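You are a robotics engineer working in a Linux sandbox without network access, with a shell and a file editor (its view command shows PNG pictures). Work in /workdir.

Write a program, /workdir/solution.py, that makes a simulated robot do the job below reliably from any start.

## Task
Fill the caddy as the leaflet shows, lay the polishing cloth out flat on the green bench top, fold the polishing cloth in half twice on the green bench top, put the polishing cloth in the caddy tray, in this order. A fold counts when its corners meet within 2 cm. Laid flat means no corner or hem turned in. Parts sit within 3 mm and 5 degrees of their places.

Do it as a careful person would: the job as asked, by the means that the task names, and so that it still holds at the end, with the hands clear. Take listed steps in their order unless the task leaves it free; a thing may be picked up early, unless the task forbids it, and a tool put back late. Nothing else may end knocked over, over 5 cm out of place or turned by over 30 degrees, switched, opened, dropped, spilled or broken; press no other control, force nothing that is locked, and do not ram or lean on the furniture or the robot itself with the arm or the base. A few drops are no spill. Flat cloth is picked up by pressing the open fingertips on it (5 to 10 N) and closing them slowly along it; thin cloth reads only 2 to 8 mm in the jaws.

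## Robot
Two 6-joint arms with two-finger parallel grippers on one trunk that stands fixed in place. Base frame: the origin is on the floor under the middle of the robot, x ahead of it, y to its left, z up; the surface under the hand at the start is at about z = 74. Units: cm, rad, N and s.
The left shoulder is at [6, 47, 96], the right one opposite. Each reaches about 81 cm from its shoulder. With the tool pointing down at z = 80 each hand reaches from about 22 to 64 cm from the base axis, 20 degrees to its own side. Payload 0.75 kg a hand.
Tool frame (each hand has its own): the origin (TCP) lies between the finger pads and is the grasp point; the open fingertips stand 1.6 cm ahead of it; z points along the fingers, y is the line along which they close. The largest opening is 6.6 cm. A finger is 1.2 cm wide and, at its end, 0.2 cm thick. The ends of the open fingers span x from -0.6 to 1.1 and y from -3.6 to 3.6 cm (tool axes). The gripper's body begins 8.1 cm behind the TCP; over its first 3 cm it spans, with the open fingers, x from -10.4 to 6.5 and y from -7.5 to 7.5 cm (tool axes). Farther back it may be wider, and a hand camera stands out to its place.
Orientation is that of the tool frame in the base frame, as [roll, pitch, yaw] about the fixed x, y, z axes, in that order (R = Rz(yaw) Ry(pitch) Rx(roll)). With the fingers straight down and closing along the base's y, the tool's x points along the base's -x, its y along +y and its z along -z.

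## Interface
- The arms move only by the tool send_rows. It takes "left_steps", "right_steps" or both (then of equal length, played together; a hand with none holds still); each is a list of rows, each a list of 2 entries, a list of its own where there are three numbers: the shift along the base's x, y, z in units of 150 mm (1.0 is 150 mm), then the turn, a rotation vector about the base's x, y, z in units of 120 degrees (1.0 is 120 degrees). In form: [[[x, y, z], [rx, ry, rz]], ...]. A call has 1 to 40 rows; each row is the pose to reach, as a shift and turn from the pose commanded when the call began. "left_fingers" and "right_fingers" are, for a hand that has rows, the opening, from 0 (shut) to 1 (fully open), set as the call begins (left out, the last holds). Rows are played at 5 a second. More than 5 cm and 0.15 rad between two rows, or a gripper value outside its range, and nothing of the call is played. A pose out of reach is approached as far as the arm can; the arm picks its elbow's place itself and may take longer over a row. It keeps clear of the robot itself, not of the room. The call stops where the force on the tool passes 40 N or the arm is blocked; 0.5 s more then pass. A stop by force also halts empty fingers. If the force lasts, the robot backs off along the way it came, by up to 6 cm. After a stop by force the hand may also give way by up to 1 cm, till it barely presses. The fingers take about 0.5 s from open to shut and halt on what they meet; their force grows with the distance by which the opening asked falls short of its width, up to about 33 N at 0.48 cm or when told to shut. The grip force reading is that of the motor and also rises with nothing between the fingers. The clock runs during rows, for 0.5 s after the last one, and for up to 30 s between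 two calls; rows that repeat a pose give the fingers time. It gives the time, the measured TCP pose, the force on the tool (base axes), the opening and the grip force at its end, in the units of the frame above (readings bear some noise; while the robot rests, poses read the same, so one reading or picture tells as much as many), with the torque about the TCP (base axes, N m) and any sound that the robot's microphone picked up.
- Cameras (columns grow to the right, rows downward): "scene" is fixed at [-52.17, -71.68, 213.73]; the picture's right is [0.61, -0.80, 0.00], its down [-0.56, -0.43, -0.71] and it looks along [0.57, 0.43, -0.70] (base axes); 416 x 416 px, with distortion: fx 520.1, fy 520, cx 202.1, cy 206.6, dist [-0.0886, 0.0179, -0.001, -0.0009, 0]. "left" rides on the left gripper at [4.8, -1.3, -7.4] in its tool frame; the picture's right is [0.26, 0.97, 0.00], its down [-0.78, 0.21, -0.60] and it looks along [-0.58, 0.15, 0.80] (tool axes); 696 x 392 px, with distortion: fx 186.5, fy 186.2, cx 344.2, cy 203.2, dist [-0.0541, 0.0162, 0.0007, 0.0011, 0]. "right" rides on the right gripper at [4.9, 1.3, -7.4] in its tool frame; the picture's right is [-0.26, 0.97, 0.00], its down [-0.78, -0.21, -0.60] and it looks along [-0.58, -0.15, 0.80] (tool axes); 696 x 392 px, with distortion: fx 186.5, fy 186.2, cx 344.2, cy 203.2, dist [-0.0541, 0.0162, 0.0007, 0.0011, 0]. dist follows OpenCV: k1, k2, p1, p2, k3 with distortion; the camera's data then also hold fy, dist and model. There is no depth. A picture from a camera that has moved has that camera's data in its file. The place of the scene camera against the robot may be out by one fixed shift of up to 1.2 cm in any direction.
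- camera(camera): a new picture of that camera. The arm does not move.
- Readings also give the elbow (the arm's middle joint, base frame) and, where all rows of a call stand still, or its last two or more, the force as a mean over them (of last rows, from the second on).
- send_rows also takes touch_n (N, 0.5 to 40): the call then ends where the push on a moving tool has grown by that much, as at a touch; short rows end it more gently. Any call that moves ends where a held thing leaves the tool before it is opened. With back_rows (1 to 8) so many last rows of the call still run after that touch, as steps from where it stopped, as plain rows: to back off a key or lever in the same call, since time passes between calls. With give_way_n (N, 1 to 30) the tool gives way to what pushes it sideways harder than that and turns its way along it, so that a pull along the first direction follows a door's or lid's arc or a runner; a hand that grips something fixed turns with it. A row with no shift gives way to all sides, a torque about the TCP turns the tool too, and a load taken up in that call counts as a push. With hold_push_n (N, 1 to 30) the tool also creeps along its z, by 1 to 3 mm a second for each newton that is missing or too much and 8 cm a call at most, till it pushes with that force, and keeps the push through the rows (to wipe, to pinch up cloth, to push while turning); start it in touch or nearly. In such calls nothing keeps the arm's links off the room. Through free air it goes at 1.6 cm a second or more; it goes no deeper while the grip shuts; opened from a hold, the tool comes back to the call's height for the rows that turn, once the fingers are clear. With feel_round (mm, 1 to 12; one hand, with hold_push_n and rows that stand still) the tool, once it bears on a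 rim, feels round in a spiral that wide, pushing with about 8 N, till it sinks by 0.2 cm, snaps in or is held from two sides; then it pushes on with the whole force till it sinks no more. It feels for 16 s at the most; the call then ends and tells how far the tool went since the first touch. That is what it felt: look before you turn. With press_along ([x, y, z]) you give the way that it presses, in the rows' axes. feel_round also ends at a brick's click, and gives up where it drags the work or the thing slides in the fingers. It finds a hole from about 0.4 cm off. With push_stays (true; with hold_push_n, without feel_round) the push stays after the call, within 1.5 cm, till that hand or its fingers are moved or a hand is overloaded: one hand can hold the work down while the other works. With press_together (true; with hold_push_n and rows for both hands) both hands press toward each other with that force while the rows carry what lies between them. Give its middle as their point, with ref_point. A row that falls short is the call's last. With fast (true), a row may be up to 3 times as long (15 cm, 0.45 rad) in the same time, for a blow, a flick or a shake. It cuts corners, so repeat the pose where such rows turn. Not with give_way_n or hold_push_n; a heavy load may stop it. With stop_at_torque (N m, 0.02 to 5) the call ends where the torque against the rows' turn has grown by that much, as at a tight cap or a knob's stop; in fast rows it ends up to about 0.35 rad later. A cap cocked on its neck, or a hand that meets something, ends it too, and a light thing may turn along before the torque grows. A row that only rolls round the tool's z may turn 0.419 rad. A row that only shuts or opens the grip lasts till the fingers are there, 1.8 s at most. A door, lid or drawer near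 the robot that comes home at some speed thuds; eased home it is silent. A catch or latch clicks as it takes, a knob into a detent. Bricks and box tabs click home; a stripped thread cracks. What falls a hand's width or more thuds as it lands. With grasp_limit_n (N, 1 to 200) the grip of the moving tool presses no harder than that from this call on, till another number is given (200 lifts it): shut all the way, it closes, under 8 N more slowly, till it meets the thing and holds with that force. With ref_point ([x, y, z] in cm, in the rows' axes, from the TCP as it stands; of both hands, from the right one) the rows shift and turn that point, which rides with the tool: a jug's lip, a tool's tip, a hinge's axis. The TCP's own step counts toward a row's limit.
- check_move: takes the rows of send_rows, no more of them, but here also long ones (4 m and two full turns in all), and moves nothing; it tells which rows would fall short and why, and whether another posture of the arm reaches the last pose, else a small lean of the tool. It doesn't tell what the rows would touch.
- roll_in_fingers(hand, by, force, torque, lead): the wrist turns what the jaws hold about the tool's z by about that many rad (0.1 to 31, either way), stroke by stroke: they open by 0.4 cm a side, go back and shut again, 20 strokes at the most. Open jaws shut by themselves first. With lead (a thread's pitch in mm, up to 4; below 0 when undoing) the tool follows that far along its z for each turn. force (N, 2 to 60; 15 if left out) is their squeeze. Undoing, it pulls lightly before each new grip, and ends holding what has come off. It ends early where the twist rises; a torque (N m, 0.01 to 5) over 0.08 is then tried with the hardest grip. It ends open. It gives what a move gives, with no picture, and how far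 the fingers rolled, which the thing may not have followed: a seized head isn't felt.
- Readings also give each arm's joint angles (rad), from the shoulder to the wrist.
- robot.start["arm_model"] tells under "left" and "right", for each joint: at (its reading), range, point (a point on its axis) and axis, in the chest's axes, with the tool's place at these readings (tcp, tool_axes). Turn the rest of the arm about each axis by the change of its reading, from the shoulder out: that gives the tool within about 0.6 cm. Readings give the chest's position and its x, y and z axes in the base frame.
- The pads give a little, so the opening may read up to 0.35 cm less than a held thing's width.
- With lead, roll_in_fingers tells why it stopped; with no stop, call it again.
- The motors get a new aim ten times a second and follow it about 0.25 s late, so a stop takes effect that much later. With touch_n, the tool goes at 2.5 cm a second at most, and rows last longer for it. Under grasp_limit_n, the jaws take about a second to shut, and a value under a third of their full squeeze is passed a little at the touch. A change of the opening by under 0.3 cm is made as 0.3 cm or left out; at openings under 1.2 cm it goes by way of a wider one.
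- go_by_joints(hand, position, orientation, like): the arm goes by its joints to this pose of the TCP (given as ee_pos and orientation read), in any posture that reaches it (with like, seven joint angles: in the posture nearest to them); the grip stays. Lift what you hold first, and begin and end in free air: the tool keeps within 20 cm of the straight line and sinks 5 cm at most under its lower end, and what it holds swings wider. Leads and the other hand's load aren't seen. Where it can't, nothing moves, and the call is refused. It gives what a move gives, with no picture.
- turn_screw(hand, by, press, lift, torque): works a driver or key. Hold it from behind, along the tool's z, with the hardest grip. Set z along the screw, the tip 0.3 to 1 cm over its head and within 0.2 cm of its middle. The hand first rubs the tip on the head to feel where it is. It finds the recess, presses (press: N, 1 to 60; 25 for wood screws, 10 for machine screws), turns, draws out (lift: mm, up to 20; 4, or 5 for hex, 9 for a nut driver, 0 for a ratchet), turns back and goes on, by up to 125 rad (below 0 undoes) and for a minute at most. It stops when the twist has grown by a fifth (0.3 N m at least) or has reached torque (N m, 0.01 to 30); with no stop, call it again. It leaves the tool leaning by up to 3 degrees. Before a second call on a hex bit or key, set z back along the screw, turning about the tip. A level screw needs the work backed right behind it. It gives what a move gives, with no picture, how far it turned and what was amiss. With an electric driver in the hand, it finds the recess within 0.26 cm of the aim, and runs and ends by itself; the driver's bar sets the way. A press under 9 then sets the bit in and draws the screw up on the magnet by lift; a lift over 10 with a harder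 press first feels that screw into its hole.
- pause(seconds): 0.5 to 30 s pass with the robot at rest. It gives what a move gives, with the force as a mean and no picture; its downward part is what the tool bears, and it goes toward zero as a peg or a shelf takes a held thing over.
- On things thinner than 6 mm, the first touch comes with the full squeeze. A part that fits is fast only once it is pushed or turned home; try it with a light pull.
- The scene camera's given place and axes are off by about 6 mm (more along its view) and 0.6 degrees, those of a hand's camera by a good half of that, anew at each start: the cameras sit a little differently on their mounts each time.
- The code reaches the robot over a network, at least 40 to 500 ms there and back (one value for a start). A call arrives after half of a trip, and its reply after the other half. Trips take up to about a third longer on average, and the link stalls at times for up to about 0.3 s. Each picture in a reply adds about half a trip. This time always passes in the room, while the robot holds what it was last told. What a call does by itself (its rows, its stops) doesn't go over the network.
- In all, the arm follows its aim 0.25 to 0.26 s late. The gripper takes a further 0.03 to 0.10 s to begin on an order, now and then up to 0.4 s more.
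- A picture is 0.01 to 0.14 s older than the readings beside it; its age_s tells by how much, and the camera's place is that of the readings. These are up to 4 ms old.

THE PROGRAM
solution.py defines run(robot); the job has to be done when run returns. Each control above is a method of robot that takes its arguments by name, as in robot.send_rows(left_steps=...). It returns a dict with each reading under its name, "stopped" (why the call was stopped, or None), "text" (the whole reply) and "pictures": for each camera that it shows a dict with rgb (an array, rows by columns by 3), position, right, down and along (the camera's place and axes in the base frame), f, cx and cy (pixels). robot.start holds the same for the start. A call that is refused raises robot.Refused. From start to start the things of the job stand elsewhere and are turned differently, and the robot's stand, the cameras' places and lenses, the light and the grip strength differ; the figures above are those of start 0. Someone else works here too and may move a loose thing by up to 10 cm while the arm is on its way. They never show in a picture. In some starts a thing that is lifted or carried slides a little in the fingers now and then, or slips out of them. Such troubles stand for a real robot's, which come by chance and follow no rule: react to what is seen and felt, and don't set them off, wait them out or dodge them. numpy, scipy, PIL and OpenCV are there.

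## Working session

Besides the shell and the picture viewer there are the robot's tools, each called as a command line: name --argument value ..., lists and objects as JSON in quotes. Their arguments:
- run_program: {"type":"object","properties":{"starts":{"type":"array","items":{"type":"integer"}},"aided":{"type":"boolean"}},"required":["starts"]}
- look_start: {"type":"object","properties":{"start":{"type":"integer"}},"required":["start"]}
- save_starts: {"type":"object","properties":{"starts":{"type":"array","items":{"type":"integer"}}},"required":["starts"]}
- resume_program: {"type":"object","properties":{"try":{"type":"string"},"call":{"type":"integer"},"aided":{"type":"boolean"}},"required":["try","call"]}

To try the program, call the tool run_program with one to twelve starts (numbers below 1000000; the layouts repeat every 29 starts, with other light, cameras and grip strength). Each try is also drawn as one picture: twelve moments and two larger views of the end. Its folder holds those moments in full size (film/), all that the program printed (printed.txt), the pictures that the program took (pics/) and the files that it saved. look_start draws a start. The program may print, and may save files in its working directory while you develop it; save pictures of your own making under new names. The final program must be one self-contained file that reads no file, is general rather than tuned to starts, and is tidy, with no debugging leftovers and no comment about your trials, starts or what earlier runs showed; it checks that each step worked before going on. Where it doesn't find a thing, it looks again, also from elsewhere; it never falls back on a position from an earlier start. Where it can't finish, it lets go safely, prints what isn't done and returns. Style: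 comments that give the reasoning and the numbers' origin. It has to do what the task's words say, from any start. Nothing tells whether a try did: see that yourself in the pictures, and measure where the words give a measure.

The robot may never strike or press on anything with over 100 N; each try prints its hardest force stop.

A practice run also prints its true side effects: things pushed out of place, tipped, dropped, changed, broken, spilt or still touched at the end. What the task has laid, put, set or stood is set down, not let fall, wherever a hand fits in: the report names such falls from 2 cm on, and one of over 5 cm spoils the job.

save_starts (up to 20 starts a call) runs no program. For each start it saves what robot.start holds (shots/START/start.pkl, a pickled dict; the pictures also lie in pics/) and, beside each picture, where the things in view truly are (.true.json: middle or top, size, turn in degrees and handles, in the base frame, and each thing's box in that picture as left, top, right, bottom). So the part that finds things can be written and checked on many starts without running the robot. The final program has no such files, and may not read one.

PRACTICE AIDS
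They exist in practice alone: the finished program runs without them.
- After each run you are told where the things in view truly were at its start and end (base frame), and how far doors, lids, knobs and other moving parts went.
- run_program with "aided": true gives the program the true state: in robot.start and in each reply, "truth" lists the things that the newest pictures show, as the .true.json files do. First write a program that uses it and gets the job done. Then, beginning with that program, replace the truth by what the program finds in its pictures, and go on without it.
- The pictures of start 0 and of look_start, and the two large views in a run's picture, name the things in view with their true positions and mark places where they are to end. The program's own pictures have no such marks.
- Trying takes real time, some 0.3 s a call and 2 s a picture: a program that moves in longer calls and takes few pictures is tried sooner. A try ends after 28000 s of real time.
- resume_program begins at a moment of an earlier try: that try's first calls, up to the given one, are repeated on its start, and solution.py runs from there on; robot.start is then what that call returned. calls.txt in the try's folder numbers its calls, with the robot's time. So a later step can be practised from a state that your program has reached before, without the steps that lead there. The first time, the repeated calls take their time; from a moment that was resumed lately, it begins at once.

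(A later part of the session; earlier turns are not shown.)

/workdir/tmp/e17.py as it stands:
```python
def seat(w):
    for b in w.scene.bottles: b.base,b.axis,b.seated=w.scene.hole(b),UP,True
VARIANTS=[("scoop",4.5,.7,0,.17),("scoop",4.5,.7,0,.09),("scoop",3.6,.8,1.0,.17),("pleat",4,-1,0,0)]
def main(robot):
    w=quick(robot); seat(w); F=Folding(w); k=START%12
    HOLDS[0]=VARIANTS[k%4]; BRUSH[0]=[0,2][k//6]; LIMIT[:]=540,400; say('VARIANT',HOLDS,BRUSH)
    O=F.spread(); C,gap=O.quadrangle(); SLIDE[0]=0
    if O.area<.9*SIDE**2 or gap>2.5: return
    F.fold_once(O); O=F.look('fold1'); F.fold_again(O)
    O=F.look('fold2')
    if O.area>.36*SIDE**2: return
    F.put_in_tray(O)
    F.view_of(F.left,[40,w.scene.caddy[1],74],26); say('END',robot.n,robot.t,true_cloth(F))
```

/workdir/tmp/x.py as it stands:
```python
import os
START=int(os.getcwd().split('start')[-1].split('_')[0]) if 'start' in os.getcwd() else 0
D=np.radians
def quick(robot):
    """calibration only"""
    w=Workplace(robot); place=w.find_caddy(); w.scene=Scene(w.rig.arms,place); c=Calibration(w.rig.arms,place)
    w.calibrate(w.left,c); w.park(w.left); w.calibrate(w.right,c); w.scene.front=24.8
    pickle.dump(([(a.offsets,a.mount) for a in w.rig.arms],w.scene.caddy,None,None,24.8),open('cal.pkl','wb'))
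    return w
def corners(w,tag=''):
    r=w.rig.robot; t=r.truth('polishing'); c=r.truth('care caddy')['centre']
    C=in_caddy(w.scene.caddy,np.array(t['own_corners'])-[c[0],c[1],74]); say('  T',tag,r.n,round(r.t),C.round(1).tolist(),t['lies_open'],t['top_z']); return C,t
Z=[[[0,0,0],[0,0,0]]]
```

```bash
cd /workdir; wc -l src/*.py tmp/e17.py tmp/x.py tmp/mock5.py
```

```text
   361 src/a_geom.py
   163 src/b_view.py
   180 src/c_caddy.py
    24 src/cam.py
   339 src/d_bottle.py
    73 src/dbg.py
   143 src/e_scene.py
    37 src/expbase.py
   167 src/f_plan.py
   133 src/g_work.py
   212 src/h_fill.py
   147 src/i_cloth.py
   310 src/j_hands.py
   290 src/k_spread.py
    33 src/kin.py
    91 src/l_fold.py
    13 tmp/e17.py
    13 tmp/x.py
    41 tmp/mock5.py
  2770 total
```

```bash
cd /workdir; cat src/k_spread.py
```

```text
# ---------------------------------------------------------------- spreading the cloth

NEAR_X = 28.5                         # where the spread cloth's near edge is to lie
AHEAD = np.array([1.0, 0.0, 0.0])
HANG = np.array([37.0, 0.0, 130.0])   # from here the cloth hangs within both hands' reach


def toward(degrees):
    return flat(np.radians(degrees))


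class Spreading(Handling):
    """Lays the cloth out flat.

    Whatever hangs lowest is a corner, and under that hangs the opposite one. Stretched between
    the two, the cloth is laid down as a doubled triangle, whose top layer ends in a third corner.
    From two neighbouring corners it hangs open. Corners that trail as it is laid come to lie
    flat, so it is laid away from the robot first, and then back by those.
    """

    def __init__(self, work):
        super().__init__(work)
        # The cloth's left edge: clear of the caddy, and where both hands reach it.
        self.edge = min(self.scene.caddy[1] - 15, 3.0)
        self.near = np.array([48, self.scene.caddy[1] - 53, BENCH_Z])
        self.endings = [(self.spot(NEAR_X, 0, 0.1), toward(-45)), (self.spot(NEAR_X, SIDE, 0.1), toward(45))]

    def spot(self, x, across, height):
        """A point so far to the right of the cloth's left edge and so high over the bench."""
        return np.array([x, self.edge - across, BENCH_Z + height])

    def look(self, tag=""):
        self.work.park(self.left)
        outline = self.survey(self.near)
        self.near = outline.middle
        corners, gap = outline.quadrangle()  # say(
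        dump(self, outline, tag); say("LOOK", tag, self.rig.robot.n, self.rig.robot.t, len(outline.views), round(outline.area / SIDE ** 2, 3), norm(corners - np.roll(corners, 1, 0)), round(float(gap), 2), true_cloth(self))
        return outline

    def hang_up(self, outline):
        """The right hand pinches the cloth near a tip of its outline, and lifts it."""
        cells = (outline.middle + grid(*[np.arange(-24, 24.1, 0.75)] * 2, 0.0)).reshape(-1, 3)
        tips = np.array([tip for _, tip, _, _ in outline.corners()] or [outline.middle])
        costs = 3 * np.maximum(2.8 - outline.depth(cells), 0) + norm(cells[:, None] - tips).min(1)
        costs += np.maximum(norm((cells - self.right.shoulder)[:, :2]) - 56, 0) - 0.5 * norm(cells - outline.middle)
        costs += 3 * np.maximum(6 - self.scene.caddy_distance(cells), 0) + 3 * np.maximum(self.scene.front + 4 - cells[:, 0], 0)
        spot = cells[costs.argmin()]
        inward = unit(outline.middle - spot + 0.01 * AHEAD)
        lines = [(spot, flat(heading(inward) + turn), abs(turn)) for turn in (0, 0.5, -0.5, 1, -1)]
        pinch = self.best_of(self.right, spot, inward, lines, 5.0)
        self.work.go(self.right, self.scene.raised(self.right, pinch.pose, 12), opening=pinch.opening)
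        say("  heap", true_tip(self, spot))
        if not self.pinch_up(pinch):
            raise Trouble("the cloth couldn't be pinched up")
        self.carry({self.right: [(at_height(0.8 * spot + 0.2 * HANG, 108), pinch.yaw),
                                 (HANG, self.right.bearing(HANG) + np.pi / 2)]}, 18)

    def go_round(self, arm, turn):
        """Move the level, open hand on an arc round the hanging cloth, to point at it from there."""
        now = wrap(heading(arm.pose[1][:, 2]) - arm.bearing(HANG))
        turns = np.linspace(now, turn, 2 + int(abs(turn - now) / 0.2))[1:]
        self.rig.move(arm, *[aimed(at_height(HANG, 94), 18, arm.bearing(HANG) + t, 90) for t in turns], speed=25, hold=2)

    def look_round(self, arm, holder):
        """The cloth hanging from the other hand, seen from straight on and from both sides."""
        self.work.go(arm, aimed(at_height(HANG, 94), 18, arm.bearing(HANG), 90), opening=MAX_OPENING)
        views = [self.rig.look(arm)]
        for side in (-1, 1):
            self.go_round(arm, side * arm.side * np.pi / 4)
            views.append(self.rig.look(arm))
        hanging = Hanging(views, tips_of(holder.pose))
        say("HANG", arm.name, self.rig.robot.n, self.rig.robot.t, hanging.length, hanging.tip, true_cloth(self))
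        if hanging.tip[2] < 102.5 or holder.pose[0][2] < HANG[2] - 5:
            return hanging
        # Seen from far below, a tip can't be told from what hangs in front of it.
        self.carry({holder: [(HANG - 12 * UP, yaw_of(holder.pose[1]))]})
        return self.look_round(arm, holder)

    def take_tip(self, arm, hanging):
        """Shut the level jaws on the hanging cloth's lowest tip, and tell whether they hold it."""
        tail, point = hanging.section(3.0, 5), hanging.section(1.6, 3).mean(0)
        yaw = min(arm.bearing(HANG) + np.radians([45, -45]), key=lambda a: np.ptp(tail @ flat(a + np.pi / 2)))
        self.go_round(arm, yaw - arm.bearing(HANG))
        # Low down the wrist has to clear the robot's platform, higher up its straight posture.
        before, pose = (aimed(point, short, yaw, 75 + 1.2 * (point[2] - 88)) for short in (9, 0))
        self.rig.move(arm, before)
        self.rig.move(arm, pose, speed=10, hold=2)
        self.rig.shut(arm)
        say("  grip", arm.name, self.rig.robot.n, np.degrees(yaw).round(), arm.pose[0], arm.pose[0] - pose[0], arm.width, true_near(self, arm))
        if self.holds(arm):
            self.rig.move(arm, (pose[0], rot_z(arm.bearing(pose[0]) - yaw) @ pose[1]))
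            return True
        self.rig.move(arm, before, opening=MAX_OPENING)
        self.go_round(arm, 0)
        return False

    def pass_on(self, arm, other, length):
        """The hand that holds the tip lifts it, as the other one lets go."""
        # The old hold goes round and down to its own side first, so that the cloth doesn't fall far.
        spots = np.linspace(tips_of(arm.pose), at_height(HANG, 110), 4)[1:]
        aparts = min(0.88 * length, 27) * unit([[0, other.side, up] for up in (0.7, 0.1, -0.4)])
        self.carry({arm: [(spot, arm.bearing(spot)) for spot in spots],
                    other: [(spot, other.bearing(spot)) for spot in spots + aparts]}, 18, lean=0.6)
        self.rig.jaws(other, MAX_OPENING)
        self.rig.swing(other, (other.pose[0] - 12 * flat(other.bearing(HANG)) + 3 * UP, other.pose[1]))
        # From jaws that lie one above the other, the cloth hangs straightest.
        self.carry({arm: [(HANG, arm.bearing(HANG) - arm.side * np.pi / 2)]}, 12, hold=3)

    def take_diagonal(self):
        """Pass the cloth from hand to hand till they hold opposite corners; return how far apart."""
        free, holder = self.left, self.right
        for enough in (35, 35, 34, 33, 32, 32):
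            hanging = self.look_round(free, holder)
            if self.take_tip(free, hanging):
                # From a corner it hangs 44 cm long, less the grip and its own curling.
                if hanging.length > enough:
                    return min(hanging.length + 0.5, 38.5)
                self.pass_on(free, holder, hanging.length)
                free, holder = holder, free
        raise Trouble("two opposite corners were not found")

    def bring_both(self, ends, yaws, rises=(0.25, 0.55, 0.85, 1), shares=(0, 0.15, 0.55, 1), lean=0.0):
        """Bring both hands to their ends, upward first, with the cloth between them kept as taut."""
        starts, ends = np.array([tips_of(arm.pose) for arm in self.rig.arms]), np.array(ends)
        lines = np.array([starts[1] - starts[0], ends[1] - ends[0]])
        ways = {}
        for arm, start, end, yaw, side in zip(self.rig.arms, starts, ends, yaws, (-1, 1)):
            first = wrap(yaw_of(arm.pose[1]) - arm.bearing(start)) + arm.bearing(start)
            last = wrap(yaw - arm.bearing(end)) + arm.bearing(end)
            ways[arm] = []
            for share, rise in zip(shares, rises):
                middle = starts.mean(0) + (ends - starts).mean(0) * [share, share, rise]
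                half = unit([1 - share, share] @ unit(lines)) * ([1 - share, share] @ norm(lines)) / 2
                ways[arm].append((middle + side * half, first + (last - first) * share))
        self.carry(ways, 16, hold=4, lean=lean)
        say("  hang", self.rig.robot.t, np.degrees(yaws).round(), norm(lines[1]), true_cloth(self))

    def lay(self, ways, yaws, lean=0.0):
        """Lift the cloth till it hangs clear over the start of both hands' ways, and lead it along them."""
        self.bring_both([way[0] + 3 * UP for way in ways], yaws, lean=lean)
        self.rig.look()  # say(
        self.carry({arm: [(spot, yaw) for spot in way] for arm, way, yaw in zip(self.rig.arms, ways, yaws)}, 11, lean=lean)
        say("  laid", true_cloth(self))

    def lay_triangle(self, span):
        """Stretch the diagonal and lay the two halves on each other; the left hand keeps hold."""
        yaws, steps = (-np.pi / 2, np.pi / 2), (0.25, 0.5, 0.75, 1)
        self.bring_both([self.spot(44, 1.5 + across, 35) for across in (0, span)], yaws, steps, steps)
        ways = [glide(self.spot(30, 1.5 + across, 0), AHEAD, 24, 3) for across in (0, span)]
        self.carry({arm: [(spot, yaw) for spot in (way[0] + 4 * UP, *way)]
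                    for arm, way, yaw in zip(self.rig.arms, ways, yaws)}, 12, lean=0.35)
        self.release({self.right: 3 * toward(-90)})
        return self.spot(50, 1.5 + span / 2, 0)

    def take_apex(self, near):
        """The right hand pinches the triangle's top layer, which may end 7 cm short of the lower one."""
        outline = Outline([self.view_of(self.right, near - 3 * AHEAD, 30)], self.scene)
        outline.views = [self.rig.last_view]; dump(self, outline, "apex"); say("APEX", self.rig.robot.n, self.rig.robot.t, true_cloth(self))
        points = outline.points[np.abs(outline.points[:, 1] - near[1]) < 13]
        if outline.area < 150 or not len(points):
            raise Trouble("the cloth's free corners were not seen")
        tip = points[points[:, 0].argmax()]
        spot = tip - AHEAD * np.clip(tip[0] - 36.5, 6.5, 10)
        spots = [(spot, flat(turn), 0.5 * abs(turn)) for turn in np.arange(-1.2, 1.3, 0.4)]
        return self.take(self.best_of(self.right, tip, -AHEAD, spots, PINCH, beside=self.left.pose), outline, 9.0)

    def lay_away(self, lengths, acrosses, yaws):
        """Draw the cloth out away from the robot, from so far below each hand and right of its edge.

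        Its lower end is let down in front of the bench, whose edge then combs the corners out.
        The hands stop short of the bottles, at a height that has the near hem well on the bench.
        """
        front = self.scene.front
        ways = [[self.spot(x, 1 + across, max(length - less, 5))
                 for x, less in ((front - 3.3, 1), (front - 3.3, 9), (33, 14), (44, 17), (53, 17.5))]
                + [self.spot(51.5, 1 + across, 5)] for length, across in zip(lengths, acrosses)]
        self.lay(ways, yaws, 0.25)
        self.release({arm: AHEAD for arm in self.rig.arms}, 3.0)
        self.near = self.spot(41, SIDE / 2, 0)

    def near_corners(self, outline):
        """The outline's near left and near right tip, each as doubt, tip and inward direction."""
        corners, found = outline.corners(), []
        for way in (toward(135), toward(-135)):
            point = outline.points[(outline.points @ way).argmax()]
            close = [corner[:3] for corner in corners if norm(corner[1] - point) < 3]
            found.append(close[0] if close else (9.0, point, -way))
        say("  near", [(doubt, true_tip(self, tip), round(np.degrees(heading(inward)))) for doubt, tip, inward in found], norm(found[0][1] - found[1][1]))
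        return found

    def take_both(self, outline, pinches):
        """Make two pinches, one after the other, since each draws the cloth along a little."""
        return [self.take(pinch, outline) for pinch in pinches]

    def turn_round(self, outline, corners):
        """Lay the cloth away from the robot by its near tips, so that the far ones come near."""
        pinches = []
        for arm, (_, tip, inward) in zip(self.rig.arms, corners):
            pinches.append(self.at_corner(arm, outline, tip, inward, 2.2, beside=pinches and pinches[0].pose))
        # Where the holds lie on the cloth, going by its near hem and the better of its corners.
        point, hem = outline.longest_edge(-AHEAD)
        lengths = [SIDE - (pinch.hold - point) @ np.cross(UP, hem) for pinch in pinches]
        left = corners[0][1] if corners[0][0] < corners[1][0] else corners[1][1] - SIDE * hem
        acrosses = np.array([(pinch.spot - left) @ hem for pinch in pinches])
        say("  turn", np.degrees(heading(hem)), lengths, acrosses)
        pinches = self.take_both(outline, pinches)
        self.lay_away(np.clip(lengths, 17, 29), acrosses + max(2 - acrosses[0], 0), [pinch.yaw for pinch in pinches])

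    def lay_flat(self, outline, corners):
        """Let the cloth hang from its near hem and draw it out toward the robot."""
        pinches, (variant, opening, gap, SLIDE[0], dip) = [], HOLDS[0]
        hem = unit(corners[1][1] - corners[0][1])
        square = np.cross(UP, hem)
        for arm, (_, tip, _), ending in zip(self.rig.arms, corners, self.endings):
            along = hem * arm.side
            options = dict(beside=pinches and pinches[0].pose, ending=ending)
            edge = outline.points[norm(outline.points - tip - along * 2.5).argmin()]
            pinches.append(self.best_of(arm, tip, unit(along + square), [(edge + square * (opening / 2 - gap), square, 0)], opening, dip, **options))
        laid = [pinch.moved(*ending) for pinch, ending in zip(self.take_both(outline, pinches), self.endings)]
        self.lay([glide(p.hold, AHEAD, NEAR_X + SIDE - p.hold[0], 4.5) for p in laid], [p.yaw for p in laid])
        if variant == "scoop":
            self.lines({p.arm: [p.leaning(p.hold + UP * 0.6 - 0.5 * p.across, 0.2)] for p in laid}, 6, hold=1)
            say("  down", true_cloth(self))
            self.release({p.arm: -1.5 * p.across for p in laid})
        else:
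            self.undo(*laid)
        self.near = self.spot(NEAR_X + 14, SIDE / 2, 0)
        SLIDE[0] = 0  # say(

    def open_out(self, outline):
        """Get from any heap to the cloth lying open."""
        self.hang_up(outline)
        pinch = self.take_apex(self.lay_triangle(self.take_diagonal()))
        span = max(norm(tips_of(self.left.pose) - tips_of(self.right.pose)), 22)
        self.lay_away([SIDE - 2, SIDE - 6], [2, 1.5 + span], (-np.pi / 2, pinch.yaw))

    @staticmethod
    def lies_flat(outline):
        corners, gap = outline.quadrangle()
        return gap < 1.1 and np.abs(norm(corners - np.roll(corners, 1, 0)) - SIDE).max() < 1.3

    def spread(self):
        """Work on the cloth till it lies flat, and return its outline."""
        last, troubles = None, 0
        for _ in range(14):
            outline = self.look(last.__name__ if last else "heap")
            if last == self.lay_flat: say("FLAT", self.lies_flat(outline), HOLDS)
            if self.lies_flat(outline) and self.rig.robot.t > LIMIT[1]:
                return outline
            if self.rig.robot.t > LIMIT[0]: return outline  # say(
            corners = self.near_corners(outline)
            apart = norm(corners[0][1] - corners[1][1])
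            try:
                if outline.area < 0.55 * SIDE ** 2 or not 18 < apart < SIDE + 2 or troubles > 1:
                    last = self.open_out
                    self.open_out(outline)
                elif not troubles and apart > SIDE - 1.5 and all(
                        doubt < 1.2 and tip[0] > self.scene.front + 1.4 for doubt, tip, _ in corners):
                    last = self.lay_flat
                    self.lay_flat(outline, corners)
                else:
                    last = self.turn_round
                    self.turn_round(outline, corners)
                troubles = 0
            except Trouble as trouble:
                say("TROUBLE", trouble)
                last, troubles = self.let_go, troubles + 1
                self.let_go()
        raise Trouble("the cloth wouldn't lie flat")

    def let_go(self):
        """After a mishap: lower what is still held onto the bench, open the jaws and rise."""
        holders = [arm for arm in self.rig.arms if self.holds(arm)]
        # One hand is enough to lower the cloth, and two might pull against each other.
        for arm in sorted(self.rig.arms, key=lambda arm: arm in holders[-1:]):
            if arm in holders[-1:]:
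                p = tips_of(arm.pose)
                spot = np.array([np.clip(p[0], 35, 45), min(p[1], self.edge - 12), BENCH_Z + 3])
                try:
                    self.carry({arm: [(at_height(spot, np.clip(p[2], spot[2], 118)), arm.bearing(spot)), (spot, arm.bearing(spot))]})
                except Trouble:
                    pass
                self.near = spot
            self.rig.jaws(arm, 4.0)
            if arm.pose[0][2] < ABOVE_ALL:
                self.rig.swing(arm, self.scene.raised(arm, arm.pose, ABOVE_ALL - arm.pose[0][2]), speed=12)
            self.work.park(arm)
HOLDS, LIMIT = [("scoop", 4.5, 0.7, 0, 0.17)], [1e9, 0]  # say(
```

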